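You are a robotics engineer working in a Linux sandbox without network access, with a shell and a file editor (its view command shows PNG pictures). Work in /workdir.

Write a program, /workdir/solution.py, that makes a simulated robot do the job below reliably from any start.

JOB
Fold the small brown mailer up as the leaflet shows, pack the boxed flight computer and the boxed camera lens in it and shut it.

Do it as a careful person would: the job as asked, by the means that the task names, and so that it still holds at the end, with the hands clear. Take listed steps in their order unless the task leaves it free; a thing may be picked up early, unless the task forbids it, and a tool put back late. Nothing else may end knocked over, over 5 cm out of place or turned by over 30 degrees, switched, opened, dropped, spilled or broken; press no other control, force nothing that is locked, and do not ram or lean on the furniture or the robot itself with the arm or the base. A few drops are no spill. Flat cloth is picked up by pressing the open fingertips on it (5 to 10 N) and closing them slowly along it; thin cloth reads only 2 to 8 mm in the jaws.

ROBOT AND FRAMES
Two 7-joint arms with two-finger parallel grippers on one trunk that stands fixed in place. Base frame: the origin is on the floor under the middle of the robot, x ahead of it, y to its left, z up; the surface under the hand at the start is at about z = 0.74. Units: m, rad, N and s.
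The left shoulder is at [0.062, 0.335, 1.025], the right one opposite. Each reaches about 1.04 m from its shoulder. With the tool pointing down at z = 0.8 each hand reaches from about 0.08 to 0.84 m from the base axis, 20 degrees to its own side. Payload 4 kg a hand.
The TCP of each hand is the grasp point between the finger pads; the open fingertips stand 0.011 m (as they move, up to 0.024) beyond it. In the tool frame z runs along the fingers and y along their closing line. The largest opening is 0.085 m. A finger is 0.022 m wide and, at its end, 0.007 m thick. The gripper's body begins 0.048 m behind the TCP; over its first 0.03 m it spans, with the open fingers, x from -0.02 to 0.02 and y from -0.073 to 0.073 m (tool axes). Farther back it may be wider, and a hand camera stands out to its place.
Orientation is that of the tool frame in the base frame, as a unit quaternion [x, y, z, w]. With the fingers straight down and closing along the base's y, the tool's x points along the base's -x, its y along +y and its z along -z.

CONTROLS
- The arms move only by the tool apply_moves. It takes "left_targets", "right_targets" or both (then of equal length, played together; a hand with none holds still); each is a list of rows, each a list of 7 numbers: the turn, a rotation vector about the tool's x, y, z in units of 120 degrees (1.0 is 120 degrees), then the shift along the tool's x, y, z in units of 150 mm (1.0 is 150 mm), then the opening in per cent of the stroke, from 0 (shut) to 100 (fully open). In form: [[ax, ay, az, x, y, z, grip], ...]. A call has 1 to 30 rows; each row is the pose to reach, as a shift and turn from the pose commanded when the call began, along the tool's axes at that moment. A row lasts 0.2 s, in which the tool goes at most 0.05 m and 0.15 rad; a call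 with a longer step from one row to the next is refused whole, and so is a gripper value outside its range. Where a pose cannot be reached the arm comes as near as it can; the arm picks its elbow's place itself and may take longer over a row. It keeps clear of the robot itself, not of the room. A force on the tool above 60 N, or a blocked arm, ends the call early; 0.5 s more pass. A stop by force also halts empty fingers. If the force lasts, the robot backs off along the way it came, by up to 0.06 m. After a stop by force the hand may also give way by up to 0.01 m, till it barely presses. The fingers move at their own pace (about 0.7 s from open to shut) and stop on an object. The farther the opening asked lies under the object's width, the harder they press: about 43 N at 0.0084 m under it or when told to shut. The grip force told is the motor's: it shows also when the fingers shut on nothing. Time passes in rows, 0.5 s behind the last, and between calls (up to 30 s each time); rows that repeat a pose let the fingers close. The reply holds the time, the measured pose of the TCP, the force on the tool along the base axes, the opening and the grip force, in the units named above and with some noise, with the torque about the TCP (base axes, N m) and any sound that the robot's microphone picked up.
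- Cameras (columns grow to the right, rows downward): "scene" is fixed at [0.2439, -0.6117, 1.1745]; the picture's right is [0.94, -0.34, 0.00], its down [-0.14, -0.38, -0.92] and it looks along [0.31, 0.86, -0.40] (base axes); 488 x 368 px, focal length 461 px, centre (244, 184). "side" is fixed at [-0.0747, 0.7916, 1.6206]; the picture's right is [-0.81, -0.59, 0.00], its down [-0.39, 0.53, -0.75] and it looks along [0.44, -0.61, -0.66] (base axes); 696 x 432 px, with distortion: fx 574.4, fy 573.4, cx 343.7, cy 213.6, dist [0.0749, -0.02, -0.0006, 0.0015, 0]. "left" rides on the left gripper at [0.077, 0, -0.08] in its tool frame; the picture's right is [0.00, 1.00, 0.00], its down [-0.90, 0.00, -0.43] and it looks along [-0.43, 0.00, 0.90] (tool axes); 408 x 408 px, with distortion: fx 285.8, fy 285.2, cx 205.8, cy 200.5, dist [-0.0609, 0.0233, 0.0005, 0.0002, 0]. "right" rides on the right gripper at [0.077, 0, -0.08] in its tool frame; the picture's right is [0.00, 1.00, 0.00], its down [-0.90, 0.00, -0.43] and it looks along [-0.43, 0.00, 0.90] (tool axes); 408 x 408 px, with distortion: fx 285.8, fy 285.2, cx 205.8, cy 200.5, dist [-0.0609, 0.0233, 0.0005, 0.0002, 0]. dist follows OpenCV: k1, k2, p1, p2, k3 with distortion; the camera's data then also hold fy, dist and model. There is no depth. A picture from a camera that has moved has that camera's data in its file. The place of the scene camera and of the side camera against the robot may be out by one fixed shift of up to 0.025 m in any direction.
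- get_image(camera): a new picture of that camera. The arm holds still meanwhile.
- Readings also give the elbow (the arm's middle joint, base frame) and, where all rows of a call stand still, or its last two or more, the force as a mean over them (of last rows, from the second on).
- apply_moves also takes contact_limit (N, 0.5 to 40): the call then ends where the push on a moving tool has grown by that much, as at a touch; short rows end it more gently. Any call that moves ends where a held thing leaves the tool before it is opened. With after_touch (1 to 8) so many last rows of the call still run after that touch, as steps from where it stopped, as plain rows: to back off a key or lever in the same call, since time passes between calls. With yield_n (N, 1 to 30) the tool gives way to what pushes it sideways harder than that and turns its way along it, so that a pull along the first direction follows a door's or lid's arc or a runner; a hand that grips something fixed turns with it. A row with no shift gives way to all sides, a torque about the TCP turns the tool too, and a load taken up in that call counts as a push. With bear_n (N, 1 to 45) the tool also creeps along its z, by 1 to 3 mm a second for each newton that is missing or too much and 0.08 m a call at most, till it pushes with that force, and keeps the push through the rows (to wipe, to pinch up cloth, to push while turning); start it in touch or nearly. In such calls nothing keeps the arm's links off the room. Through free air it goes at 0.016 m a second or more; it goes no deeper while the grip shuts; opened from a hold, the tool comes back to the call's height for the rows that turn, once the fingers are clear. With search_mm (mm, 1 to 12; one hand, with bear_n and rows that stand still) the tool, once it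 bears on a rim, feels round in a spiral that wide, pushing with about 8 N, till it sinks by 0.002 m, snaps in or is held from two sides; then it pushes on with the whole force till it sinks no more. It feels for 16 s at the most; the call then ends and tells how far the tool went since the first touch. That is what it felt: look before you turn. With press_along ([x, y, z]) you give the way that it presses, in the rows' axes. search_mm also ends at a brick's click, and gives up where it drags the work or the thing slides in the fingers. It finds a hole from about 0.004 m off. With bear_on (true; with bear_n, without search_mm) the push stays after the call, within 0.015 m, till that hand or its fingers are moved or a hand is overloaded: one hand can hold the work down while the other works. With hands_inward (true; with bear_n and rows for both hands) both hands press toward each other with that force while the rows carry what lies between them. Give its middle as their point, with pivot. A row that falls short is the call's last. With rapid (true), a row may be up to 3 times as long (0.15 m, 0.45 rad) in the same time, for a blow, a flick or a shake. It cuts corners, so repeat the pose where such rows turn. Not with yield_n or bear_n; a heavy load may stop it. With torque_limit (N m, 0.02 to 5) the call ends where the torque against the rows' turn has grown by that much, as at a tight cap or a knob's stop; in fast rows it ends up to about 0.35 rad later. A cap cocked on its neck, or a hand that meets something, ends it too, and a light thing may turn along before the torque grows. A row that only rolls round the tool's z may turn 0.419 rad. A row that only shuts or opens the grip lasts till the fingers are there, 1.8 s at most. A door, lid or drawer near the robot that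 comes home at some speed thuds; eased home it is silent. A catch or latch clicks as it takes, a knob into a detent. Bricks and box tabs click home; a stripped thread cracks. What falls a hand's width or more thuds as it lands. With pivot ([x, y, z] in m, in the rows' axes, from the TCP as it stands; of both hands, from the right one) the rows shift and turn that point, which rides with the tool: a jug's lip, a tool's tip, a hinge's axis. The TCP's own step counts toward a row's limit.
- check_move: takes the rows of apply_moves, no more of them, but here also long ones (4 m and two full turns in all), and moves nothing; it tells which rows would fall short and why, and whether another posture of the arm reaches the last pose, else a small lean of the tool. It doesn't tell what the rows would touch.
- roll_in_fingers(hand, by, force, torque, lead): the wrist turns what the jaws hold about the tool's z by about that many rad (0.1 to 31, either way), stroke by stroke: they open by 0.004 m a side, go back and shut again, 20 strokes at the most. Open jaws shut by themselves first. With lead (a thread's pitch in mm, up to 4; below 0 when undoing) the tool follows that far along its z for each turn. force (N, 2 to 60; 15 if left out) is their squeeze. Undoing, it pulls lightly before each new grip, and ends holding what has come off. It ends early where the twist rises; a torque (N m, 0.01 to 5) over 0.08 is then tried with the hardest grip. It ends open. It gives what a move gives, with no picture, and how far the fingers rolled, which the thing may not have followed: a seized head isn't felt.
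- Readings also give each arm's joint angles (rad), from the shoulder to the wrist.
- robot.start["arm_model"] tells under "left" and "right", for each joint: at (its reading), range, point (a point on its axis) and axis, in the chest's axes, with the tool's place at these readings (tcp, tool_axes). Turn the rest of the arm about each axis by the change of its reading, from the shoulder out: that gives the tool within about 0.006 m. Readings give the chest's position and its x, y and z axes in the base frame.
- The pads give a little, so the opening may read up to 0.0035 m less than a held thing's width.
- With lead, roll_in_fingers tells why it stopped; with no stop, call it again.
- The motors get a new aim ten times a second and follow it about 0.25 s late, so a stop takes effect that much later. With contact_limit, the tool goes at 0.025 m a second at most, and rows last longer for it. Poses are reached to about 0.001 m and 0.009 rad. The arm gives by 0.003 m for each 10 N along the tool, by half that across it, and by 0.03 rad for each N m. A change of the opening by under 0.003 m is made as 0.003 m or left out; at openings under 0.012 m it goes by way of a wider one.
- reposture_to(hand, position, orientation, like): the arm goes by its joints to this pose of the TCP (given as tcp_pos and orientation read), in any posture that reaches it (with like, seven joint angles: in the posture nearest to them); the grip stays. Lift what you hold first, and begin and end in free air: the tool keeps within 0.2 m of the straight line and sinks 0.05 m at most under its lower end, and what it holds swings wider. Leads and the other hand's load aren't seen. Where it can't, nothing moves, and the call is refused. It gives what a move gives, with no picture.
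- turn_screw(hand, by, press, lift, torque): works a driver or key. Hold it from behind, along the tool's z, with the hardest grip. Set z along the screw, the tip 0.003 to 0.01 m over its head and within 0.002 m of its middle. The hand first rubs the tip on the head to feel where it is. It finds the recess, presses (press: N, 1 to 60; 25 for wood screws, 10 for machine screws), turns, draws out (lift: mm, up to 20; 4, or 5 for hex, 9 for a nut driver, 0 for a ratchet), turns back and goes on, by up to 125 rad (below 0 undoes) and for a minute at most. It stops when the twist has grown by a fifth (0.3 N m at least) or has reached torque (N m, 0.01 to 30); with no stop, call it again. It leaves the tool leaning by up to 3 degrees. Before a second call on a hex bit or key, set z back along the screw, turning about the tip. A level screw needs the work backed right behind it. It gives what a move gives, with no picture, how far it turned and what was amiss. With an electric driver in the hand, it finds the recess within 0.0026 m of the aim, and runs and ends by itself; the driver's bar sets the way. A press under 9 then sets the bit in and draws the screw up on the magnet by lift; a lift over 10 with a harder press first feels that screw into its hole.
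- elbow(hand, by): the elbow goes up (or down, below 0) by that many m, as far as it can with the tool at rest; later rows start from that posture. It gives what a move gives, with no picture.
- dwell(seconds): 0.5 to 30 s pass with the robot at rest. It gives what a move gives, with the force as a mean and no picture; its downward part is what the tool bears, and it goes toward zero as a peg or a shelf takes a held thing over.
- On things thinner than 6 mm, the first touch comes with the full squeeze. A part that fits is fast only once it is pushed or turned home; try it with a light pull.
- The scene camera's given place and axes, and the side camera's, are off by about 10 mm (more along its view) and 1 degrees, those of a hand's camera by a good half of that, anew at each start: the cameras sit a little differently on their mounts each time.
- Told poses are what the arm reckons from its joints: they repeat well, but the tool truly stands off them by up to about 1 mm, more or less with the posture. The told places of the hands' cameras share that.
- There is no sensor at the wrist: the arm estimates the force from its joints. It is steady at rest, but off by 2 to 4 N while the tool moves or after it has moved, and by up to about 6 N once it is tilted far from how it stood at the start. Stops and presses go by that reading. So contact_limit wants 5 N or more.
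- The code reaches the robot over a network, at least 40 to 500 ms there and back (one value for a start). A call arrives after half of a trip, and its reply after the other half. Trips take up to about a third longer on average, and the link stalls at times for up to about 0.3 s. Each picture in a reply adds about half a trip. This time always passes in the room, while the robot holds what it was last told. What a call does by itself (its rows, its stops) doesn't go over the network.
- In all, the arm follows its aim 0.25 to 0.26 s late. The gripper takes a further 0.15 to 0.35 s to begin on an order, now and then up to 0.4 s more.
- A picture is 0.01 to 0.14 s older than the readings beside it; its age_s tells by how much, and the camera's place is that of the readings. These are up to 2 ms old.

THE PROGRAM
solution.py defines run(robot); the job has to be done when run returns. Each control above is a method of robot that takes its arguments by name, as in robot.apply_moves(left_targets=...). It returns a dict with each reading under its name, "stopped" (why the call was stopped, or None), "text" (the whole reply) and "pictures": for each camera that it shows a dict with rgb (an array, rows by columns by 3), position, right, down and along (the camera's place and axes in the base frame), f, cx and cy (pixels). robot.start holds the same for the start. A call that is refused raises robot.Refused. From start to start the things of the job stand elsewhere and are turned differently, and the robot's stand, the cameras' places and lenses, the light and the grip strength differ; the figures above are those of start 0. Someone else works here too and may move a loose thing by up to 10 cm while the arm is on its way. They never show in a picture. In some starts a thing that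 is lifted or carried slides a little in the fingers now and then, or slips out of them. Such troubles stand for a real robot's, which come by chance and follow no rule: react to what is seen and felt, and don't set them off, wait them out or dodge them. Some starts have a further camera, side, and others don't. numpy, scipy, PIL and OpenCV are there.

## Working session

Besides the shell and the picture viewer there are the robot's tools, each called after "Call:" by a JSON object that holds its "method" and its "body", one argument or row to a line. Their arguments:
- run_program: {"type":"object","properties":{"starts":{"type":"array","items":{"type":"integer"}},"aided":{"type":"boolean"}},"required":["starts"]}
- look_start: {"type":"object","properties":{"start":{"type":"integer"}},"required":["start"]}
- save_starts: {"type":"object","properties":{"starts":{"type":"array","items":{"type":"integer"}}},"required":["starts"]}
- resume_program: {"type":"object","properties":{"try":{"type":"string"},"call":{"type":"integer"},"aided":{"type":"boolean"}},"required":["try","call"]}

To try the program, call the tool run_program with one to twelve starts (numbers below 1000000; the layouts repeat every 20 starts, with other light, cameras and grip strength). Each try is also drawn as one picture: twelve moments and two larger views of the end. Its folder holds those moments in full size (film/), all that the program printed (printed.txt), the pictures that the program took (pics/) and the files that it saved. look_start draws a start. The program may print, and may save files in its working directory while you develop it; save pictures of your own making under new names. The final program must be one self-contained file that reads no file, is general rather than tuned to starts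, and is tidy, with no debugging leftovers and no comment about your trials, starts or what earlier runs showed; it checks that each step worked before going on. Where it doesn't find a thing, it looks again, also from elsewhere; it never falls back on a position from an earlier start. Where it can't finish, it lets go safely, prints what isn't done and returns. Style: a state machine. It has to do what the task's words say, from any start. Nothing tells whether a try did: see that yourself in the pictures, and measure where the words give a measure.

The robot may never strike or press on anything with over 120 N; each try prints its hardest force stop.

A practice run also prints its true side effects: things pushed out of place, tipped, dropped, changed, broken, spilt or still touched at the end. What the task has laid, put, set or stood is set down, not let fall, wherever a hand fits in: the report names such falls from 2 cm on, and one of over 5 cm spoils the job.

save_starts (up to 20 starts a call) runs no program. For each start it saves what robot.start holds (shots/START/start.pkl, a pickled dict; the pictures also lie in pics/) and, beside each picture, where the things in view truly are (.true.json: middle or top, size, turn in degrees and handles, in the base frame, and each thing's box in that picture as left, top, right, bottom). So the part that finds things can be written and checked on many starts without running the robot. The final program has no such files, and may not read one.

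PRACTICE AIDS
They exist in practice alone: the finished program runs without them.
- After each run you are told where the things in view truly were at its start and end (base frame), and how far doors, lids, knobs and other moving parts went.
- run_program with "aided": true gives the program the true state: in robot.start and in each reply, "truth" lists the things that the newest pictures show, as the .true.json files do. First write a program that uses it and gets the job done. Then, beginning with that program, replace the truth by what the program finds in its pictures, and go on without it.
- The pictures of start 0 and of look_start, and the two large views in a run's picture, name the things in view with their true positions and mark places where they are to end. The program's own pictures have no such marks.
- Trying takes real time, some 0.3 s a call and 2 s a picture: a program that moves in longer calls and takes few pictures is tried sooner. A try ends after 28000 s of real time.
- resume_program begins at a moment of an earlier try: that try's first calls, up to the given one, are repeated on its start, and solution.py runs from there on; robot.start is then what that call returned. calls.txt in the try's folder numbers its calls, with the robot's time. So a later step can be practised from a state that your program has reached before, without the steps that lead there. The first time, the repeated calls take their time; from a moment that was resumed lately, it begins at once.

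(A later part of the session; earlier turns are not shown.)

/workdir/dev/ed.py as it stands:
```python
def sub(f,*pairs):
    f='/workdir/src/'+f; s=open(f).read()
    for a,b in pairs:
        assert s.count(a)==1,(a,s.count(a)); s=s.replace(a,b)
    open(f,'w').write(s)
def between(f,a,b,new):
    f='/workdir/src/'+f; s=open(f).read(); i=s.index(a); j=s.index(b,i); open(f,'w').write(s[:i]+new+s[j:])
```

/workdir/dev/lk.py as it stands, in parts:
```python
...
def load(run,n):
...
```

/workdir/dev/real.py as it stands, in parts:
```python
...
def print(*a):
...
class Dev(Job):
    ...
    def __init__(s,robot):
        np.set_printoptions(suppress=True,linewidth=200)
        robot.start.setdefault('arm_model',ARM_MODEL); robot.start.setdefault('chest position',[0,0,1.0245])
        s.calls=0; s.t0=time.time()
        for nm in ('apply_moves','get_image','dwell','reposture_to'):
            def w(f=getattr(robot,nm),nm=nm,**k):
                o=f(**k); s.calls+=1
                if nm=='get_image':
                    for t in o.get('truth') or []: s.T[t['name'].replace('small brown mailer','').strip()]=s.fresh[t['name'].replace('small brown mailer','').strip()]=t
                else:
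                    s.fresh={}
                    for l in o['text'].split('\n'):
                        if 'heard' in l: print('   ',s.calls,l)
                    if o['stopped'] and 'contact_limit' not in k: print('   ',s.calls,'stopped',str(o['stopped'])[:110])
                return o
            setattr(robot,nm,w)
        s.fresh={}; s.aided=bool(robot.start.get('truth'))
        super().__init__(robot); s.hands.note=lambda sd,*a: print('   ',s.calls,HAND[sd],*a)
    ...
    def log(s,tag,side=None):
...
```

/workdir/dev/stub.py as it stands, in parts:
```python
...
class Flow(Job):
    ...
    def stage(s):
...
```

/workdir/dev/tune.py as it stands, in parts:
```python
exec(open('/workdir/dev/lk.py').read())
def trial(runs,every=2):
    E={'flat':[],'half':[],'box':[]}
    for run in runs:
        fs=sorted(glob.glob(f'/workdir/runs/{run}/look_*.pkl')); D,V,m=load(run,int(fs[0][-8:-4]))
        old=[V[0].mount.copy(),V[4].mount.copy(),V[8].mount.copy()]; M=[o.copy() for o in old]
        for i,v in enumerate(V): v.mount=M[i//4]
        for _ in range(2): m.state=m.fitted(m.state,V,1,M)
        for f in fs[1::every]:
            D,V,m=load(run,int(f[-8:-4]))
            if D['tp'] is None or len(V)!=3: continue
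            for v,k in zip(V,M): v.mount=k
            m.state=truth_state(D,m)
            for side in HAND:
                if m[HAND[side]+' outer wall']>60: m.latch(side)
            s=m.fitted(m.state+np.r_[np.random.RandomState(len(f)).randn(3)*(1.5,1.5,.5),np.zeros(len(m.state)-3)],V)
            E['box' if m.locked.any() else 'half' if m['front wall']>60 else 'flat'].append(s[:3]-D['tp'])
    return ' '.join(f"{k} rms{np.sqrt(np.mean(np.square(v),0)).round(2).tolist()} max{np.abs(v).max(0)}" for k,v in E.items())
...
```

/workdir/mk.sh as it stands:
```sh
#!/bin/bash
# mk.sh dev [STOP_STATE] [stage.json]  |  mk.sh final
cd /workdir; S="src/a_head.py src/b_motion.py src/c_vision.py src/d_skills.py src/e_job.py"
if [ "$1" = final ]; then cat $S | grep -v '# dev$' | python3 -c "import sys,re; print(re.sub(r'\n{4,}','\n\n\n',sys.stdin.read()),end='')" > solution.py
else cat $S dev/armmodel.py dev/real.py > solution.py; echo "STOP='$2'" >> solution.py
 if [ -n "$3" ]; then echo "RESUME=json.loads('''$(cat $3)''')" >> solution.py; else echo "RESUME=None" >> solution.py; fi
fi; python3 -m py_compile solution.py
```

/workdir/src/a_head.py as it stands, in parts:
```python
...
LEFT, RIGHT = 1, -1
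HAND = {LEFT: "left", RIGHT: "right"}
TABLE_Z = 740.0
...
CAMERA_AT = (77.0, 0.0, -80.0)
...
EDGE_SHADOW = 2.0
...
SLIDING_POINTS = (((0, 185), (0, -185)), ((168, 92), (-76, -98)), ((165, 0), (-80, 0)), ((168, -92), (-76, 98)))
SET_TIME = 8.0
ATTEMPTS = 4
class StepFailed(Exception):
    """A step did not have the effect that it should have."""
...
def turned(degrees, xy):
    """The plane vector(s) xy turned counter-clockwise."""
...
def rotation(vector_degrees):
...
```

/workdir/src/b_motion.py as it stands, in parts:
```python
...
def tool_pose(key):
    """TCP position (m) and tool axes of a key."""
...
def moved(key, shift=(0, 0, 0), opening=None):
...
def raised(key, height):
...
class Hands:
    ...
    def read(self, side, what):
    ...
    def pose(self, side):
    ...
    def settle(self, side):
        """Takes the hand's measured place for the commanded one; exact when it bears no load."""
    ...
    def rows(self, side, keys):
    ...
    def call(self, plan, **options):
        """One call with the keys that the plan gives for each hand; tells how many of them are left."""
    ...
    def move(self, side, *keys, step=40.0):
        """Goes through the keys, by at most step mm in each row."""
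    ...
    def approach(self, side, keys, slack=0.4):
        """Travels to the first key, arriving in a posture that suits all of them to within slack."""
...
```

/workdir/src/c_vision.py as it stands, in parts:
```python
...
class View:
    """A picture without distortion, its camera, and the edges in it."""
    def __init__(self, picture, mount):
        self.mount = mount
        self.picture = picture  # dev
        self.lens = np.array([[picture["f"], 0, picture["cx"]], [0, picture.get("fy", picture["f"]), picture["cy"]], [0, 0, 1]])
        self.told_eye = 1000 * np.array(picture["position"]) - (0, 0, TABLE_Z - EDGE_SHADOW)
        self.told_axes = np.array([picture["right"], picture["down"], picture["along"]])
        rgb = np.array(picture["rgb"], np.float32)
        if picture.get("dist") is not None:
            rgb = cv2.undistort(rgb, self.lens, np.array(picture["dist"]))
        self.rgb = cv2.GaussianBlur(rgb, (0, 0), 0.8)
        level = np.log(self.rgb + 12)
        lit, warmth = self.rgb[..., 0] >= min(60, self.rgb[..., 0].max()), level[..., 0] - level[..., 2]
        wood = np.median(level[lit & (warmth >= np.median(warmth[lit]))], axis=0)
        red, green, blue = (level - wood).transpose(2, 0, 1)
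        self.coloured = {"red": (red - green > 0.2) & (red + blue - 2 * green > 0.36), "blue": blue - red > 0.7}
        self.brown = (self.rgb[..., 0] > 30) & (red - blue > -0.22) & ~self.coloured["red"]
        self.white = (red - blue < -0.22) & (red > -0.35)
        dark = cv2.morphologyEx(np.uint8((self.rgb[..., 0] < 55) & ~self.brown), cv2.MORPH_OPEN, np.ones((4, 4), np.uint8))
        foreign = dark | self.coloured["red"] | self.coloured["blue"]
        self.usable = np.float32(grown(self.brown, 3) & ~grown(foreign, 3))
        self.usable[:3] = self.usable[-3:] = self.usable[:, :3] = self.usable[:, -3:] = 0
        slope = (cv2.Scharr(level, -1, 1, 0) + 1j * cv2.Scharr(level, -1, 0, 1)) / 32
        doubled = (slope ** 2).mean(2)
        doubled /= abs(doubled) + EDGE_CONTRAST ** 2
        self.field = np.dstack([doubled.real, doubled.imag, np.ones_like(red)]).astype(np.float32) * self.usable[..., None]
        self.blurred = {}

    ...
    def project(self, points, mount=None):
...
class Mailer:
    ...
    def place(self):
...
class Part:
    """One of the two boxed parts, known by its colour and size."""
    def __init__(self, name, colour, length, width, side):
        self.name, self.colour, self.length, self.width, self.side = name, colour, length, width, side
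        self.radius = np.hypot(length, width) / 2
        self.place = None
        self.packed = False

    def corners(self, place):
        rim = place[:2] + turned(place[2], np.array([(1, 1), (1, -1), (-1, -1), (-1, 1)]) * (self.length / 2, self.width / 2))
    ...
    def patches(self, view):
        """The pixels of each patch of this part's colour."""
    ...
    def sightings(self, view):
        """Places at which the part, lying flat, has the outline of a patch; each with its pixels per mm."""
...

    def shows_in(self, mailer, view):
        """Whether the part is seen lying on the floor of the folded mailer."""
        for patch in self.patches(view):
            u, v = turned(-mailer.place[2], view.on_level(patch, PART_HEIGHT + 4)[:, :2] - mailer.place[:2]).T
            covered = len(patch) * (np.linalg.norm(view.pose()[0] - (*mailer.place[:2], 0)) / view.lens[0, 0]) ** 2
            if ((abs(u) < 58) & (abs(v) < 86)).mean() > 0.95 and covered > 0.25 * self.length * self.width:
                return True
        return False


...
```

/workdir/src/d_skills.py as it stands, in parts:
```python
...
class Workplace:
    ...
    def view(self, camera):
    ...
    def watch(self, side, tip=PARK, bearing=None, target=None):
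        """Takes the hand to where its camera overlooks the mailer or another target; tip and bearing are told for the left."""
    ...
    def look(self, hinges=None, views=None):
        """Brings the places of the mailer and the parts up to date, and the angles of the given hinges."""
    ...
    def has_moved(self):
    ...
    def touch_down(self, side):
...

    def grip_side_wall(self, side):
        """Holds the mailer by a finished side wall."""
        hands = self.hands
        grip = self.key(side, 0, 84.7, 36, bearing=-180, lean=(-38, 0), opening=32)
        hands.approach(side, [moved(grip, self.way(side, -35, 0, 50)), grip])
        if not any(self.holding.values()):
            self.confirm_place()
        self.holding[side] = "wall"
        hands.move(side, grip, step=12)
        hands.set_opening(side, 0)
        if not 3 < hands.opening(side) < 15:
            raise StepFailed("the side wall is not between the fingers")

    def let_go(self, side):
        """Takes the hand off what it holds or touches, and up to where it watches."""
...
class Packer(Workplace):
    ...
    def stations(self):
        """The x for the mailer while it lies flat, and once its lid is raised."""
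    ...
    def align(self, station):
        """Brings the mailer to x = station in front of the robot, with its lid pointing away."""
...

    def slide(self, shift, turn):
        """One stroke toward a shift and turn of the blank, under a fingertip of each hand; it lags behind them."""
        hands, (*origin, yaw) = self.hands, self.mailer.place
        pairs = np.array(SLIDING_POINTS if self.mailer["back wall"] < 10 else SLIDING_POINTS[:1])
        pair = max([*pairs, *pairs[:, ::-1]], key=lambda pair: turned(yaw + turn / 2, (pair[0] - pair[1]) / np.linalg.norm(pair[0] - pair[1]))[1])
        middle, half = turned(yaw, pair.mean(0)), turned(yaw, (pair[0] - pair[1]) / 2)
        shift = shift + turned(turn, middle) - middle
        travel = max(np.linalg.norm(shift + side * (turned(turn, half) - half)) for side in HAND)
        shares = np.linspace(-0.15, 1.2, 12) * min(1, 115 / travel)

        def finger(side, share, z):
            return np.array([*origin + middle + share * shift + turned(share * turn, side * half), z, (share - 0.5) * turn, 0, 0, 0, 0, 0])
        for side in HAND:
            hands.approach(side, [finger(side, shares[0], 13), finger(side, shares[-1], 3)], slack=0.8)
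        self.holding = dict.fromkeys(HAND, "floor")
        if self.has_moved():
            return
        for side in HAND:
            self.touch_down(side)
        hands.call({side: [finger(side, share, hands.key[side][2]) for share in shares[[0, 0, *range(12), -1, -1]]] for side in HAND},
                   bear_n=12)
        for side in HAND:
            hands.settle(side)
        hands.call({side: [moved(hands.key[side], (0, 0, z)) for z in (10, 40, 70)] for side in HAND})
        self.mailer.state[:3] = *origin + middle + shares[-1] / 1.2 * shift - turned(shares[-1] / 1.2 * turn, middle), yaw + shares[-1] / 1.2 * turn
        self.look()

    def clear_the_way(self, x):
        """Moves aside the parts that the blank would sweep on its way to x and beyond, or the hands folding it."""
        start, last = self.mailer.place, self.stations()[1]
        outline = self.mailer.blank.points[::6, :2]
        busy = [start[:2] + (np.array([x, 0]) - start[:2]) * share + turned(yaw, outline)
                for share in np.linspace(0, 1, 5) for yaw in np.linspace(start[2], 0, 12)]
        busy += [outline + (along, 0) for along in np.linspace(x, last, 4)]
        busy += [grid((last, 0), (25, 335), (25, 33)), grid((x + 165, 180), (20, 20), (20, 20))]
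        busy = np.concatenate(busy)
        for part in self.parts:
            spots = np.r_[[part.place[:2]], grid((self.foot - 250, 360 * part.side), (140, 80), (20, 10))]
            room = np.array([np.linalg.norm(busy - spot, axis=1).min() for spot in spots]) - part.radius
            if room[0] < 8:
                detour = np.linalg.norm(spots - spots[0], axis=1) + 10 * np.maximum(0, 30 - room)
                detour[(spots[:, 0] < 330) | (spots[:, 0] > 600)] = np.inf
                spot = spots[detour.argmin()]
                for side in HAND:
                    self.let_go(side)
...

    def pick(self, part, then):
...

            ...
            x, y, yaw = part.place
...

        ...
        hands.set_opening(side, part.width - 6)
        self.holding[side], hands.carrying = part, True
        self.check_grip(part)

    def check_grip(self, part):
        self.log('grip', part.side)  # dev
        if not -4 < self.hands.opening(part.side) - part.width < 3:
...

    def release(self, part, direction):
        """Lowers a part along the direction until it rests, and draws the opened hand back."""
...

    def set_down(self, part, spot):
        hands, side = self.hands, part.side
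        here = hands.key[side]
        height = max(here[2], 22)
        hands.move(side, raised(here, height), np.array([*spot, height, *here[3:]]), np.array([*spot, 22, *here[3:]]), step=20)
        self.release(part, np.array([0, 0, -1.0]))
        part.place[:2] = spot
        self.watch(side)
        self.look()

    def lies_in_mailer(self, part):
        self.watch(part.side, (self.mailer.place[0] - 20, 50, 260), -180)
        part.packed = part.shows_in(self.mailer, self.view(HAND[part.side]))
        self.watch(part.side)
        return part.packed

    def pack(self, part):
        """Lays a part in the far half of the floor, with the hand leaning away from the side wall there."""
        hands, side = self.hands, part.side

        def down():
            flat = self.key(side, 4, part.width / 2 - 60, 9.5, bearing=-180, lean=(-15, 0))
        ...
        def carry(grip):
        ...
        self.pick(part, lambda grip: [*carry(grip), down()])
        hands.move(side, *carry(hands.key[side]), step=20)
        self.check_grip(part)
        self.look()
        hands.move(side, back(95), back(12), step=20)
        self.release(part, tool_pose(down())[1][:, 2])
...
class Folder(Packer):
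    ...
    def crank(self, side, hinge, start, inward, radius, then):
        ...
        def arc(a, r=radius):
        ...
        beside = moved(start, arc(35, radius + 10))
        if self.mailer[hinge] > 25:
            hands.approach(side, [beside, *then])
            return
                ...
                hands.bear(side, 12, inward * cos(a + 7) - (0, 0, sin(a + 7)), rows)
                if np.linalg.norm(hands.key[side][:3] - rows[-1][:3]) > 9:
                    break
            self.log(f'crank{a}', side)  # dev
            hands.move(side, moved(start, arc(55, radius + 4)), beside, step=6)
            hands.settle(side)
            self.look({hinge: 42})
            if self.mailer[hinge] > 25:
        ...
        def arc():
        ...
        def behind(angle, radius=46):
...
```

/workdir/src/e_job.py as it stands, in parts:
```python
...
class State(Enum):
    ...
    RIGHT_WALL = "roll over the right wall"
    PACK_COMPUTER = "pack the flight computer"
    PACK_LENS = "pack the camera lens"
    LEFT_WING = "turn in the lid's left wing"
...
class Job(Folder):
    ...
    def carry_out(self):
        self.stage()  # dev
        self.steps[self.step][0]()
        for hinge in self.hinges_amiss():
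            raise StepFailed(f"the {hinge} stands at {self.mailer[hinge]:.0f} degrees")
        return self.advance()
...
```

```bash
cd /workdir; for s in 0 1 2 3 5 8 9 14 17 18; do sed -n '/== RAISE_LID/,/== BACK_W/p' runs/044_start$s/log.txt | grep -A1 -E "crank" | grep -v "^--" | sed -E 's/ oF\[[^]]*\]//; s/look \[[^]]*\]//' | tr '\n' ' ' | sed -E 's/ +/ /g' | cut -c1-330; echo; done
```

```text
121 crank60 [208 -1 43] F[ 3 -1 0] w85 box[0 1 0] t93 125 err [-0.3 -0.4 0. ] q0.57 t47/47 190 crank60 [-53 22 58] F[-6 -4 9] w86 box[ 5 -3 1] bw46 fw84 194 err [ 0.4 -1.6 -0.2] q0.57 fw44/42 

114 crank60 [203 -1 35] F[3 0 5] w85 box[1 2 0] t104 118 err [-0.2 -1.1 -0.1] q0.50 t50/53 185 crank60 [-56 22 58] F[-8 -4 8] w86 box[4 1 1] bw46 fw81 189 err [ 0.9 -2.3 0.4] q0.44 fw43/40 

115 crank60 [214 -1 51] F[ 5 -2 9] w86 box[0 1 0] t92 119 err [ 0. -0.3 -0.5] q0.51 t45/45 186 crank60 [-52 22 59] F[-5 -2 10] w86 box[ 5 -3 1] bw45 fw84 190 err [ 0.7 2.5 -0.3] q0.54 fw46/41 

101 crank60 [215 0 51] F[ 4 -2 11] w86 box[0 1 0] t86 105 err [ 0.3 -0.7 -0.6] q0.51 t46/42 173 crank60 [-53 22 58] F[-4 -2 10] w86 box[5 0 1] bw43 fw83 177 err [ 0. -1.9 -0.4] q0.53 fw41/40 

153 crank60 [209 0 44] F[2 0 2] w85 box[ 1 3 -1] t94 157 err [-1.6 -2.7 0.3] q0.50 t48/47 221 crank60 [-54 20 58] F[-5 -3 10] w86 box[ 6 -1 0] bw46 fw82 225 err [-0.8 -1.7 0.1] q0.46 fw42/41 

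106 crank60 [213 -1 51] F[ 4 -2 9] w86 box[1 1 0] t90 110 err [ 0.8 2.5 -0.6] q0.50 t44/44 190 crank60 [-53 21 58] F[-6 -3 10] w86 box[ 8 -3 1] bw42 fw81 194 err [0.6 3.3 0. ] q0.53 fw42/39 

178 crank60 [210 0 41] F[ 4 -2 2] w85 box[0 1 0] t92 182 err [-0.9 2.8 -0.1] q0.46 t47/45 249 crank60 [-51 22 58] F[-4 -6 10] w86 box[ 7 -3 1] bw43 fw84 253 err [-1.9 0.3 -0.4] q0.45 fw42/41 

143 crank60 [210 0 41] F[4 2 3] w85 box[1 0 0] t92 147 err [ 0.3 -1.7 0.4] q0.46 t47/47 214 crank60 [-55 22 58] F[-6 -1 9] w86 box[ 6 -4 0] bw46 fw82 218 err [ 0.1 -0.8 0.1] q0.54 fw43/42 

137 crank60 [208 -1 35] F[ 8 -2 2] w85 box[1 1 0] t94 141 err [-0.7 -2.2 0.2] q0.54 t51/47 207 crank60 [-50 22 58] F[-4 -4 10] w86 box[ 8 -3 1] bw45 fw85 211 err [-1.9 -0.3 -0.4] q0.54 fw43/42 

135 crank60 [203 0 33] F[4 2 4] w86 box[0 1 0] t102 139 err [-0.1 1.2 -0.1] q0.52 t54/52 206 crank60 [-54 21 58] F[-5 -2 9] w86 box[ 5 -1 1] bw46 fw82 210 err [-0.5 -0.9 -0.3] q0.49 fw43/40 
```

```bash
cd /workdir; cat > /tmp/t.py <<'E'
exec(open('/workdir/dev/lk.py').read())
import re
for run in sorted(glob.glob('/workdir/runs/04[24]_*')):
    r=run.split('/')[-1]
    for f in sorted(glob.glob(run+'/look_*.pkl')):
        D=pickle.load(open(f,'rb'))
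        if D['step'] in('PACK_COMPUTER','PACK_LENS') and len(D['views'])==3:
            p=Part('c','blue',72,52,1) if D['step']=='PACK_COMPUTER' else Part('l','red',56,46,-1)
            pic,mt=D['views'][0 if p.side==1 else 1]; v=View(pic,mt)
            if v.pose()[0][2]>230: continue
            P=max(p.patches(v),key=len,default=None)
            if P is None: print(r,p.colour,None); continue
            key=np.array([0,0,9.5,0,15,0,p.width-6,0,0]); pos,ax=tool_pose(key)
            k=(p.corners(np.array([0,0,0.]))-(0,0,EDGE_SHADOW)+(0,0,TABLE_Z)-1000*pos)@ax
            side=np.array([[0,1,0],[-.902,0,-.431],[-.431,0,.902]]); 
            e=np.array(CAMERA_AT)+mt[:3]@side; A=rotation(mt[3:])@side; px=(k-e)@(v.lens@A).T; px=px[:,:2]/px[:,2:]
            print(r,p.colour,len(P),P.min(0),P.max(0),'exp',px.min(0).round(),px.max(0).round(), 'R',np.percentile(v.rgb[P[:,1],P[:,0],0],[2,50]).round())
E
python3 /tmp/t.py
```

```text
Traceback (most recent call last):
  File "/tmp/t.py", line 7, in <module>
    if D['step'] in('PACK_COMPUTER','PACK_LENS') and len(D['views'])==3:
       ~^^^^^^^^
KeyError: 'step'
```

```bash
cd /workdir; sed -i "s/if D\['step'\] in/if D.get('step') in/" /tmp/t.py; python3 /tmp/t.py
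```

```text
044_start0 blue 18086 [112 186] [273 338] exp [110. 188.] [269. 326.] R [ 3. 11.]
044_start0 red 10314 [140 191] [271 323] exp [138. 193.] [266. 304.] R [34. 86.]
044_start14 blue 18711 [126 182] [291 336] exp [129. 181.] [285. 319.] R [ 4. 14.]
044_start14 red 10657 [136 176] [265 304] exp [142. 180.] [263. 288.] R [37. 84.]
044_start17 blue 21014 [126 167] [306 341] exp [131. 172.] [290. 312.] R [ 7. 21.]
044_start17 red 13266 [127 199] [274 321] exp [126. 199.] [275. 322.] R [ 61. 137.]
044_start18 blue 22420 [111 169] [306 348] exp [127. 168.] [295. 316.] R [ 2. 15.]
044_start18 red 10275 [157 191] [289 323] exp [156. 195.] [280. 304.] R [ 40. 118.]
044_start2 blue 17039 [116 161] [280 314] exp [116. 165.] [275. 306.] R [ 6. 13.]
044_start2 red 10383 [144 199] [277 315] exp [142. 200.] [273. 312.] R [33. 76.]
044_start3 blue 20531 [ 93 177] [281 349] exp [105. 180.] [265. 319.] R [ 5. 19.]
044_start3 red 11329 [162 183] [302 320] exp [161. 185.] [293. 298.] R [ 27. 103.]
044_start5 blue 21039 [118 176] [312 343] exp [133. 177.] [304. 323.] R [ 4. 20.]
044_start5 red 9792 [147 184] [275 314] exp [143. 189.] [271. 302.] R [ 41. 112.]
044_start8 blue 22435 [108 176] [304 363] exp [119. 177.] [286. 322.] R [ 2. 14.]
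044_start8 red 10879 [155 199] [290 336] exp [159. 202.] [287. 312.] R [ 37. 116.]
044_start9 blue 18015 [116 184] [281 346] exp [110. 184.] [273. 324.] R [1. 6.]
044_start9 red 12568 [143 197] [287 337] exp [141. 198.] [278. 314.] R [32. 90.]
```

```bash
cd /workdir; sed -n '/== RIGHT_WALL/,/== PACK_COMP/p' runs/044_start18/log.txt | sed -E 's/(lbe|lfe|bw|fw|liw|low|lwt)-?[0-9]+ ?//g' | cut -c1-330 | head -32; grep -c awkward runs/044*/log.txt; grep -h -E "awkward|refused|short" runs/044*/log.txt | cut -c1-100
```

```text
== RIGHT_WALL call 346 t827.1 real 1440 cpu 63
351   push [   1 -217    0] F[  1 -12   2] w86 oF[ 0  1 26]
355   crank30 [   0 -183   37] F[0 0 0] w85 oF[ 0  3 22] box[ 1 -1  0] rbe92 rfe93 riw46 row4 rwt12
359 look [473   4   2] err [-1.   1.7 -0.2] q0.53   /90 riw14/21
364   push [   1 -208    2] F[  0 -12   7] w86 oF[-2  1 24]
366   crank0 [   0 -184   14] F[ 0 -1  2] w85 oF[-1  2 27] box[ 1 -3  1] rbe92 rfe94 riw46 rwt12
370 look [473   2   2] err [-0.5  1.1 -0.5] q0.51   /90 riw17/22
374   push [   1 -206    3] F[  2 -10   6] w86 oF[-2  1 24]
376   crank0 [   0 -174   14] F[ 0 -1  5] w86 oF[-2  1 24] box[ 2 -2  1] rbe101 rfe106 riw60 row-2 rwt10
380 look [474   0   2] err [ 0.3 -0.4 -0.4] q0.45   /90 rfe84/93 riw35/28
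385   rise [  -1 -103   73] F[ 2 -1  2] w0 oF[ 0  0 24] box[1 0 0] rbe92 rfe93 riw31 row80 rwt3
    388 right short 7 15 clock: 925.8
left_tcp_pos: [0.4836, 0.0872, 0.772]
left_orientation: [-0.026, 0.937, 0.006, 0.349]
left_force: [-1.8, 2.6, 25.8]
left_still pressing with: 25
left_moment: [0.07, 0.31, 0.45]
left_grip_
Could not roll over the right wall: the right hand was held up (out of reach).
389   failed  box[1 1 1] rbe92 rfe93 riw94 row90 rwt11
    396 left lag True [-2.2 -1.4  1.9]
420 look [470   2   3] err [-0.7  0.4 -0. ] q0.56   t38/31 /90 row53/51
== RIGHT_WALL call 420 t982.9 real 1808 cpu 83
428 look [472   5   2] err [ 0.7  3.3 -0.6] q0.52   t38/31 /90
438   rise [   0 -107   73] F[1 1 0] w0 oF[ 0  1 -2] box[-1 -3  0] rbe92 rfe93 riw49 row77 rwt4
442   in [ 30 -83  30] F[-6 -1  9] w16 oF[ 4  1 -1] box[ 6 -1  3] rbe90 rfe90 riw127 row90 rwt42
445   shut [ 29 -86  27] F[-5 -4  6] w10 oF[ 4  3 -1] box[ 5 -1  2] rbe90 rfe90 riw121 row90 rwt59
452   shut20 [ 32 -88  16] F[-3 -6 23] w10 oF[0 2 0] box[ 0 -3  1] rbe90 rfe90 riw110 row90 rwt70
    453 heard: click
456   shut28 [ 33 -87  15] F[ 1 -6 28] w10 oF[-1  2  0] box[ 0 -2  1] rbe89 rfe89 riw87 row90 rwt94
473 look [471   7   3] err [ 0.2  1.1 -0.1] q0.58   /90 row88/90
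== PACK_COMPUTER call 473 t1124.2 real 2087 cpu 86
runs/044_start0/log.txt:1
runs/044_start1/log.txt:0
runs/044_start14/log.txt:0
runs/044_start17/log.txt:0
runs/044_start18/log.txt:0
runs/044_start2/log.txt:0
runs/044_start3/log.txt:0
runs/044_start5/log.txt:0
runs/044_start8/log.txt:0
runs/044_start9/log.txt:1
    548 left awkward 1.66 31.69
    388 right short 7 15 clock: 925.8
    561 right awkward 1.64 167.51
    562 right refused [-0.5  0.5 -0.9  1.5 -2.8 -1.5  1.2]
    562 right refused [-0.6  0.5 -1.1  1.5 -2.7 -1.5  1.2]
```

```bash
cd /workdir; cp -r src src_044; python3 - <<'E'
exec(open('/workdir/dev/ed.py').read())
sub('a_head.py',("SET_TIME = 8.0","HALF_RAISED = 33.0\nSET_TIME = 8.0"))
sub('c_vision.py',
 ('''"red": (red - green > 0.2) & (red + blue - 2 * green > 0.36), "blue": blue - red > 0.7}''',
  '''"red": (red - green > 0.2) & (red + blue - 2 * green > 0.36) & (red > -1.3), "blue": blue - red > 0.7}'''),
 ('''            if ((abs(u) < 58) & (abs(v) < 86)).mean() > 0.95 and''','''            if ((abs(u) < 58) & (abs(v) < 86)).mean() > 0.85 and'''),
 ('''        self.place = None
        self.packed = False
''','''        self.place = None
        self.in_hand = None
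        self.packed = False
'''),
 ('''    def shows_in(self, mailer, view):''','''    def shows_at(self, corners, view):
        """Whether the hand's camera sees the near end of the part where those corners put it."""
        patch = max(self.patches(view), key=len, default=None)
        return patch is not None and abs(patch[:, 1].min() - view.project(corners)[:, 1].min()) < 24

    def shows_in(self, mailer, view):'''))
sub('d_skills.py',
 ('''        if self.mailer[hinge] > 25:
            hands.approach(side, [beside, *then])''','''        if self.mailer[hinge] > HALF_RAISED:
            hands.approach(side, [beside, *then])'''),
 ('''                if np.linalg.norm(hands.key[side][:3] - rows[-1][:3]) > 9:
                    break
''','''                if np.linalg.norm(hands.key[side][:3] - rows[-1][:3]) > 9:
                    # The edge has slid up the pad, which can now push the flap on from behind.
                    self.log(f'slid{a}', side)  # dev
                    hands.move(side, *[moved(start, arc(b, 0.88 * radius)) for b in (70, 85, 102)], step=4)
                    break
'''),
 ('''            if self.mailer[hinge] > 25:
                return''','''            if self.mailer[hinge] > HALF_RAISED:
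                return'''),
 ('''        self.holding[side], hands.carrying = part, True
        self.check_grip(part)
''','''        self.holding[side], hands.carrying = part, True
        tcp, axes = hands.pose(side)
        part.in_hand = (part.corners(part.place) + (0, 0, TABLE_Z) - 1000 * tcp) @ axes
        self.check_seat(part)
'''),
 ('''    def release(self, part, direction):''','''    def check_seat(self, part):
        self.check_grip(part)
        tcp, axes = self.hands.pose(part.side)
        if not part.shows_at(1000 * tcp - (0, 0, TABLE_Z) + part.in_hand @ axes.T, self.view(HAND[part.side])):
            raise StepFailed(f"the {part.name} sits askew in the fingers")

    def release(self, part, direction):'''),
 ('''        hands.move(side, *carry(hands.key[side]), step=20)
        self.check_grip(part)
        self.look()
''','''        hands.move(side, *carry(hands.key[side]), step=20)
        self.look()
        self.check_seat(part)
'''),
 ('''        here = hands.key[side]
        height = max(here[2], 22)
        hands.move(side, raised(here, height), np.array([*spot, height, *here[3:]]), np.array([*spot, 22, *here[3:]]), step=20)
''','''        here = hands.key[side]
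        over_box = self.mailer.locked.any() and np.linalg.norm(here[:2] - spot) > 20
        height = 110 if over_box else 22
        way = [(*here[:2], height), (here[0], spot[1], height), (*spot, height), (*spot, 22)]
        hands.move(side, *[np.array([*point, *here[3:]]) for point in way], step=20)
'''))
E
cat > /tmp/t.py <<'E'
exec(open('/workdir/dev/lk.py').read())
for run in sorted(glob.glob('/workdir/runs/04[24]_*')):
    r=run.split('/')[-1]; out=''
    for f in sorted(glob.glob(run+'/look_*.pkl'))[:1]:
        D=pickle.load(open(f,'rb')); V=[View(p,m) for p,m in D['views']]
        for nm,p in (('boxed flight computer',Part('c','blue',72,52,1)),('boxed camera lens',Part('l','red',56,46,-1))):
            S=[s for v in V for s in p.sightings(v)]; t=D['T'].get(nm)
            if t: out+=f" {p.colour} n{len(S)} "+str(np.round([np.linalg.norm(s[1][:2]-np.array(t['centre'][:2])*1000) for s in S],1))
            else: out+=f" {p.colour} n{len(S)}"
    print(r,out)
E
python3 /tmp/t.py; sed -i 's/ & (red > -1.3)/ \& (red > -9.3)/' src/c_vision.py; python3 /tmp/t.py;  sed -i 's/ & (red > -9.3)/ \& (red > -1.3)/' src/c_vision.py
```

```text
042_start4  blue n8 [3.6 2.1 4.2 3.  0.8 2.1 2.6 3.5] red n3 [6.2 3.8 2.4]
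042_start6  blue n5 [2.3 3.  3.8 4.4 2.4] red n5 [4.9 6.5 5.2 4.3 1.7]
042_start7  blue n5 [3.8 1.1 1.  1.8 1.4] red n5 [2.7 3.8 3.4 2.1 5. ]
042_start9  blue n6 [1.7 1.4 0.6 1.5 4.5 1.3] red n5 [1.6 2.2 1.5 1.4 9.1]
044_start0  blue n4 [1.7 1.4 1.9 3.7] red n8 [2.2 0.2 1.8 1.4 3.1 2.8 2.9 3.4]
044_start1  blue n5 [1.  2.1 4.8 4.6 1. ] red n5 [0.6 4.  4.1 3.3 4.7]
044_start14  blue n5 [2.1 1.3 3.2 0.7 2.1] red n5 [2.2 2.6 3.  2.3 5. ]
044_start17  blue n5 [2.8 0.6 4.2 2.2 6.3] red n5 [2.4 2.1 1.3 1.8 4.1]
044_start18  blue n4 [3.1 2.5 3.3 1.7] red n7 [ 2.8  1.9  2.1  1.2  2.3  2.1 12.3]
044_start2  blue n5 [8.8 5.8 3.4 6.4 7.2] red n5 [2.8 4.6 4.8 4.3 1.6]
044_start3  blue n5 [3.3 1.6 3.1 3.4 2.7] red n5 [0.8 2.1 1.8 2.7 3.1]
044_start5  blue n4 [6.1 5.2 6.3 2.7] red n8 [2.2 2.  2.2 1.  0.8 1.1 0.9 2.2]
044_start8  blue n7 [1.8 2.7 2.4 1.6 2.1 5.5 4.5] red n4 [2.7 1.9 4.5 4.7]
044_start9  blue n6 [1.1 2.2 0.5 1.8 4.5 1.6] red n5 [1.  2.1 2.7 2.3 9.1]
042_start4  blue n8 [3.6 2.1 4.2 3.  0.8 2.1 2.6 3.5] red n3 [6.2 3.8 2.4]
042_start6  blue n5 [2.3 3.  3.8 4.4 2.4] red n5 [4.9 6.5 5.2 4.3 1.7]
042_start7  blue n5 [3.8 1.1 1.  1.8 1.4] red n5 [2.7 3.8 3.4 2.1 5. ]
042_start9  blue n6 [1.7 1.4 0.6 1.5 4.5 1.3] red n5 [1.6 2.2 1.5 1.4 9.1]
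044_start0  blue n4 [1.7 1.4 1.9 3.7] red n8 [2.2 0.2 1.8 1.4 3.1 2.8 2.9 3.4]
044_start1  blue n5 [1.  2.1 4.8 4.6 1. ] red n5 [0.6 4.  4.1 3.3 4.7]
044_start14  blue n5 [2.1 1.3 3.2 0.7 2.1] red n5 [2.2 2.6 3.  2.3 5. ]
044_start17  blue n5 [2.8 0.6 4.2 2.2 6.3] red n5 [2.4 2.1 1.3 1.8 4.1]
044_start18  blue n4 [3.1 2.5 3.3 1.7] red n7 [ 2.8  1.9  2.1  1.2  2.3  2.1 12.3]
044_start2  blue n5 [8.8 5.8 3.4 6.4 7.2] red n5 [2.8 4.6 4.8 4.3 1.6]
044_start3  blue n5 [3.3 1.6 3.1 3.4 2.7] red n5 [0.8 2.1 1.8 2.7 3.1]
044_start5  blue n4 [6.1 5.2 6.3 2.7] red n8 [2.2 2.  2.2 1.  0.8 1.1 0.9 2.2]
044_start8  blue n7 [1.8 2.7 2.4 1.6 2.1 5.5 4.5] red n4 [2.7 1.9 4.5 4.7]
044_start9  blue n6 [1.1 2.2 0.5 1.8 4.5 1.6] red n5 [1.  2.1 2.7 2.3 9.1]
```

```bash
cd /workdir; python3 - <<'E'
exec(open('/workdir/dev/ed.py').read())
between('d_skills.py','    def lies_in_mailer(','    def pack(','''    def lies_in_mailer(self, part):
        for side in (part.side, -part.side):
            x, y, _ = self.mailer.place
            self.watch(side, (x - 20, 50 + side * y, 260), -180)
            part.packed = part.shows_in(self.mailer, self.view(HAND[side]))
            self.watch(side)
            if part.packed:
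                break
        return part.packed

''')
sub('d_skills.py',
('''    def grip_side_wall(self, side):
        """Holds the mailer by a finished side wall."""
        hands = self.hands
        grip = self.key(side, 0, 84.7, 36, bearing=-180, lean=(-38, 0), opening=32)
''','''    def astride_wall(self, side, opening):
        return self.key(side, 0, 84.7, 36, bearing=-180, lean=(-38, 0), opening=opening)

    def grip_side_wall(self, side):
        """Holds the mailer by a finished side wall."""
        hands, grip = self.hands, self.astride_wall(side, 32)
'''),
('''    def clear_the_way(self, x):''','''    def keep_station(self):
        """Brings back a partly folded mailer that has strayed from where the arms work best on it."""
        mailer, station = self.mailer, self.stations()[1]
        if np.linalg.norm((mailer.place - (station + 6, 0, 0)) * (1, 0.8, 3)) < 25 or mailer["lid"] > 20:
            return
        for side in HAND:
            self.let_go(side)
        if mailer.locked.any():
            self.grip_side_wall(LEFT)
            mailer.state[:3] = station, 0, 0
            self.hands.move(LEFT, self.astride_wall(LEFT, 0), step=5)
            self.let_go(LEFT)
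            self.look()
        elif mailer["left inner wall"] < 10:
            self.align(station)

    def clear_the_way(self, x):'''))
between('d_skills.py','    def slide(','    def keep_station(','''    def slide(self, shift, turn):
        """One stroke toward a shift and turn of the blank, under a fingertip of each hand; it lags behind them."""
        hands, origin, yaw = self.hands, self.mailer.place[:2], self.mailer.place[2]
        pairs = np.array(SLIDING_POINTS if self.mailer["back wall"] < 10 else SLIDING_POINTS[:1])
        pairs = np.r_[pairs, pairs[:, ::-1]]
        across = turned(yaw + turn / 2, pairs[:, 0] - pairs[:, 1])
        left, right = turned(yaw, pairs[(across[:, 1] / np.linalg.norm(across, axis=1)).argmax()])
        middle, half = (left + right) / 2, (left - right) / 2
        shift = shift + turned(turn, middle) - middle
        travel = max(np.linalg.norm(shift + side * (turned(turn, half) - half)) for side in HAND)
        portion = min(1, 115 / travel)
        shares = portion * np.pad(np.linspace(-0.15, 1.2, 12), 2, "edge")

        def finger(side, share, z):
            tip = origin + middle + share * shift + turned(share * turn, side * half)
            return np.array([*tip, z, (share - 0.5) * turn, 0, 0, 0, 0, 0])
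        for side in HAND:
            hands.approach(side, [finger(side, shares[0], 13), finger(side, shares[-1], 3)], slack=0.8)
        self.holding = dict.fromkeys(HAND, "floor")
        if self.has_moved():
            return
        for side in HAND:
            self.touch_down(side)
        hands.call({side: [finger(side, share, hands.key[side][2]) for share in shares] for side in HAND}, bear_n=12)
        for side in HAND:
            hands.settle(side)
        hands.call({side: [moved(hands.key[side], (0, 0, z)) for z in (10, 40, 70)] for side in HAND})
        self.mailer.state[:3] = *origin + middle + portion * shift - turned(portion * turn, middle), yaw + portion * turn
        self.look()

''')
sub('e_job.py',('''        self.stage()  # dev
''','''        self.stage()  # dev
        if self.mailer["front wall"] > 70:
            self.keep_station()
'''))
E
./mk.sh dev; python3 dev/stub.py 17 2>&1 | tail -8; cat runs/044_start1/stage_RIGHT_WALL_0.json | python3 -c "import json,sys; print(json.load(sys.stdin)['call'])"; sed -n 318,324p runs/044_start1/calls.txt
```

```text
  File "<string>", line 391, in raise_lid
  File "<string>", line 156, in align
  File "<string>", line 229, in clear_the_way
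  File "<string>", line 261, in pick
  File "<string>", line 271, in check_seat
  File "<string>", line 335, in shows_at
  File "<string>", line 303, in patches
AttributeError: 'NoneType' object has no attribute 'coloured'
322
318 760.7 s apply_moves
319 761.6 s apply_moves
320 761.8 s get_image
321 762.2 s get_image
322 762.5 s get_image
323 771.3 s dwell
324 775.2 s apply_moves
```

```bash
cd /workdir; grep -n "check_grip\|def " dev/stub.py | head -30; sed -i "s/s.aided=bool(robot.start.get('truth'))/s.aided=bool(robot.start.get('truth') or RESUME)/" dev/real.py; ./mk.sh dev PACK_COMPUTER runs/044_start1/stage_RIGHT_WALL_0.json
```

```text
7:    def __init__(s,i):
12:    def reply(s,stopped=None,text=''):
16:    def apply_moves(s,**k):
32:    def dwell(s,seconds): s.t+=seconds; return s.reply()
33:    def reposture_to(s,hand,position,like,orientation):
36:    def __init__(s,i,foot):
42:    def view(s,c): s.pics+=1
43:    def survey(s):
49:    def slide(s,*c): s.out.append('slide'); super().slide(*c)
50:    def look(s,hinges=None,views=None):
53:    def set_down(s,p,spot): s.out.append(f'{p.colour}{p.place[:2].round()}>{spot.round()}'); super().set_down(p,spot)
54:    def seen(s,*a): pass
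55:    def log(s,*a): pass
56:    def stage(s):
```

Call:
{"method": "resume_program", "body": {
  "try": "044_start1",
  "call": 323,
  "aided": true
}}

```text
start 1: the program ran to its end; ended at 905 s after 50 calls; force stops 0; side effects: none; picture: runs/045_start1/film.png
truly, at the start (base frame, m): small brown mailer middle [0.432, 0.025, 0.741], turned -107.0 degrees; boxed flight computer middle [0.457, 0.313, 0.748], turned -16.0 degrees; small brown mailer inside top [0.436, 0.024, 0.743], turned -107.0 degrees; boxed camera lens middle [0.521, -0.278, 0.748], turned -4.0 degrees; small brown mailer right lid wing middle [0.557, -0.116, 0.741], turned to 0.0 degrees (shut 90.0, open 0.0); small brown mailer right back ear middle [0.477, -0.101, 0.741], turned to 0.0 degrees (shut 90.0, open 0.0); small brown mailer left inner wall middle [0.486, 0.2, 0.741], turned to -0.0 degrees (shut 90.0, open 0.0); small brown mailer right wall top middle [0.388, -0.12, 0.741], turned to -0.0 degrees (shut 90.0, open 0.0); small brown mailer right inner wall middle [0.379, -0.15, 0.741], turned to -0.0 degrees (shut 90.0, open 0.0); small brown mailer right outer wall middle [0.398, -0.088, 0.741], turned to -0.0 degrees (shut 90.0, open 0.0); small brown mailer left wall top middle [0.476, 0.169, 0.741], turned to -0.0 degrees (shut 90.0, open 0.0); small brown mailer lid middle [0.586, -0.022, 0.741], turned to -0.0 degrees (shut 90.0, open 0.0); small brown mailer back wall middle [0.51, 0.001, 0.741], turned to -0.0 degrees (shut 90.0, open 0.0); small brown mailer left outer wall middle [0.467, 0.138, 0.741], turned to -0.0 degrees (shut 90.0, open 0.0); small brown mailer tuck flap middle [0.658, -0.044, 0.741], turned to -0.0 degrees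 (shut 90.0, open 0.0); small brown mailer left front ear middle [0.387, 0.151, 0.741], turned to -0.0 degrees (shut 90.0, open 0.0)
truly, at the end (base frame, m): small brown mailer middle [0.478, -0.003, 0.742], turned -89.0 degrees; boxed flight computer middle [0.466, 0.41, 0.748], turned -16.0 degrees; small brown mailer inside top [0.482, -0.003, 0.743], turned -89.0 degrees; boxed camera lens middle [0.567, -0.279, 0.748], turned -3.0 degrees; small brown mailer right wall top middle [0.48, -0.089, 0.8], turned to 95.0 degrees (shut 90.0, open 0.0); small brown mailer left wall top middle [0.476, 0.082, 0.8], turned to 91.3 degrees (shut 90.0, open 0.0); small brown mailer right front ear middle [0.451, -0.089, 0.77], turned to 89.4 degrees (shut 90.0, open 0.0); small brown mailer right outer wall middle [0.481, -0.092, 0.771], turned to 89.6 degrees (shut 90.0, open 0.0); small brown mailer left outer wall middle [0.476, 0.085, 0.771], turned to 89.5 degrees (shut 90.0, open 0.0); small brown mailer right inner wall middle [0.48, -0.085, 0.771], turned to 85.4 degrees (shut 90.0, open 0.0); small brown mailer left front ear middle [0.447, 0.081, 0.77], turned to 89.4 degrees (shut 90.0, open 0.0); small brown mailer left inner wall middle [0.477, 0.078, 0.772], turned to 88.0 degrees (shut 90.0, open 0.0); small brown mailer left back ear middle [0.555, 0.106, 0.742], turned to 0.5 degrees (shut 90.0, open 0.0); small brown mailer right back ear middle [0.561, -0.109, 0.742], turned to 1.3 degrees (shut 90.0, open 0.0); small brown mailer front wall middle [0.427, -0.005, 0.771], turned to 89.4 degrees (shut 90.0, open 0.0); small brown mailer left lid wing middle [0.637, 0.099, 0.742], turned to 0.5 degrees (shut 90.0, open 0.0)
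truly, parts that move: small brown mailer right lid wing turns from 90 (shut) to 0 (open) degrees: 0 at the start, 0 to 1.6 on the way, 1.4 at the end; small brown mailer right back ear turns from 90 (shut) to 0 (open) degrees: 0 at the start, 0 to 2.1 on the way, 1.3 at the end; small brown mailer left inner wall turns from 90 (shut) to 0 (open) degrees: -0 at the start, -0 to 135.5 on the way, 88 at the end; small brown mailer right wall top turns from 90 (shut) to 0 (open) degrees: -0 at the start, -0.2 to 95.3 on the way, 95 at the end; small brown mailer right inner wall turns from 90 (shut) to 0 (open) degrees: -0 at the start, -0 to 127.2 on the way, 85.4 at the end; small brown mailer right outer wall turns from 90 (shut) to 0 (open) degrees: -0 at the start, -0.2 to 90.6 on the way, 89.6 at the end; small brown mailer left wall top turns from 90 (shut) to 0 (open) degrees: -0 at the start, -0.2 to 94.8 on the way, 91.3 at the end; small brown mailer lid turns from 90 (shut) to 0 (open) degrees: -0 at the start, -0.2 to 0.1 on the way, -0.1 at the end
end 904.3 real 249 cpu 6
```

```bash
cd /workdir; cut -c1-190 runs/045_start1/log.txt; echo; sed -n '/== RAISE/,/== LEFT_WALL/p' runs/044_start1/log.txt | cut -c1-170 | tail -32
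```

```text
== RIGHT_WALL call 323 t800.0 real 0 cpu 1
329   push [   1 -208    0] F[ -1 -10  -1] w86 oF[-1  3 23]
    334 heard: click
335   crank60 [   1 -155   60] F[-3 -4  7] w86 oF[ 1  3 23] box[-1  7  2] fw86 lfe90 liw98 low90 lwt82 rfe89 riw79 rwt3
339 look [473   1   3] err [-0.9 -3.   0.3] q0.34   bw87/0 lbe90/0 rbe85/0 riw43/39
344   rise [  -3 -112   73] F[-1 -2  1] w0 oF[ 0  2 27] box[2 2 0] fw88 lfe90 liw86 low90 lwt94 rfe89 riw74 row54 rwt9
348   in [ 27 -84  28] F[-10   8   2] w15 oF[ 2 -1 25] box[5 1 2] fw88 lfe89 liw86 low90 lwt95 rfe90 riw127 row91 rwt48
351   shut [ 27 -85  27] F[-8  6  0] w10 oF[ 2 -1 26] box[4 0 1] fw89 lfe89 liw86 low90 lwt95 rfe90 riw122 row90 rwt57
    354 heard: click
358   shut20 [ 30 -86  15] F[-6  1 17] w10 oF[ 2 -2 24] box[4 0 1] fw89 lfe89 liw86 low90 lwt95 rfe90 riw88 row90 rwt92
    362 stopped stopped in row 5 (left hand): the held thing left the tool; the commanded pose is now the measured one
373 look [478  -6   1] err [-0.3 -3.1 -0.3] q0.46   lbe90/0 rbe90/1 row90/90
== PACK_COMPUTER call 373 t904.3 real 249 cpu 6
end 904.3 real 249 cpu 6

90 look [424   0  -1] err [ 0.2 -0.6  0.3] q0.52  
99 look [423  -1  -1] err [-0.7 -1.6  0.1] q0.55  
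108   push [263  -1   3] F[12  1  1] w86 oF[-11   7  37]
114   crank60 [203  -1  35] F[3 0 5] w85 oF[-10   6  37] box[1 2 0] t104
118 look [424   0  -1] err [-0.2 -1.1 -0.1] q0.50   t50/53
123   pinched [211   0  28] F[-4 -2  3] w3 oF[-9  6 37] box[1 1 0] t90
134   rise [-12   0 177] F[ 2 -1 -3] w3 oF[-6  4 39] box[ 1  0 -1] bw105 l6
    141 right lag False [ 1.5 -0.2  2. ]
145 look [425   0  -1] err [-1.4 -1.4 -0.2] q0.59   bw49 t33
== FRONT_WALL call 145 t313.2 real 404 cpu 21
    150 right lag False [-3.1 -0.9 -0.6]
154 look [425   1  -1] err [-1.  -0.3  0.2] q0.51  
161 look [463   1   0] err [ 0.1 -0.8  0.3] q0.52  
172 look [463   0   0] err [-0.5 -2.4 -0.2] q0.52  
179   push [-108   23    0] F[-10  -2   4] w85 oF[-6  3 38]
185   crank60 [-56  22  58] F[-8 -4  8] w86 oF[-2  2 37] box[4 1 1] bw46 fw81
189 look [469  -1   0] err [ 0.9 -2.3  0.4] q0.44   fw43/40
195   over [ -9 -24  21] F[-7 -3  9] w33 oF[-1  1 37] box[0 1 0] bw46 fw155 lfe-60 rfe-60
204 look [466  -1   0] err [-0.7 -1.6 -0.3] q0.61   fw93 lfe-33/-32 rfe-32/-32
== BACK_WALL call 204 t450.0 real 614 cpu 31
210 look [467  -1   0] err [-0.1 -2.1 -0.5] q0.57  
    214 right lag False [2.  0.1 2.7]
219   over [12 41 25] F[ 4 -2 15] w0 oF[-5  3 37] box[0 2 1] bw151 fw88 l-3 lbe-39 lfe-32 rbe-39 t32
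    221 right lag False [-2.   1.3 -1.2]
227 look [467   0   0] err [-0.1 -1.1 -0.6] q0.64   bw91 lbe-19/-18 rbe-20/-18
== LEFT_EARS call 227 t515.0 real 730 cpu 36
    230 right lag False [ 3.9 -1.4  0.1]
234 look [466   0   0] err [-0.5 -1.3 -0.8] q0.61  
244   ear [26 60 12] F[-1  0 -1] w0 oF[-4 -5 39] box[2 2 0] bw84 fw88 lbe153 lfe-32 rbe-18 rfe-32
251   ear [-26  60  13] F[ 1  0 -2] w0 oF[-4 -4 38] box[2 3 0] bw83 fw84 lbe91 lfe155 rbe-18 rfe-32
257 look [468   2   1] err [ 0.  -1.  -0.1] q0.61   fw83/84 bw84/83 lfe94/92 lbe96/91
== LEFT_WALL call 257 t604.4 real 891 cpu 44
```

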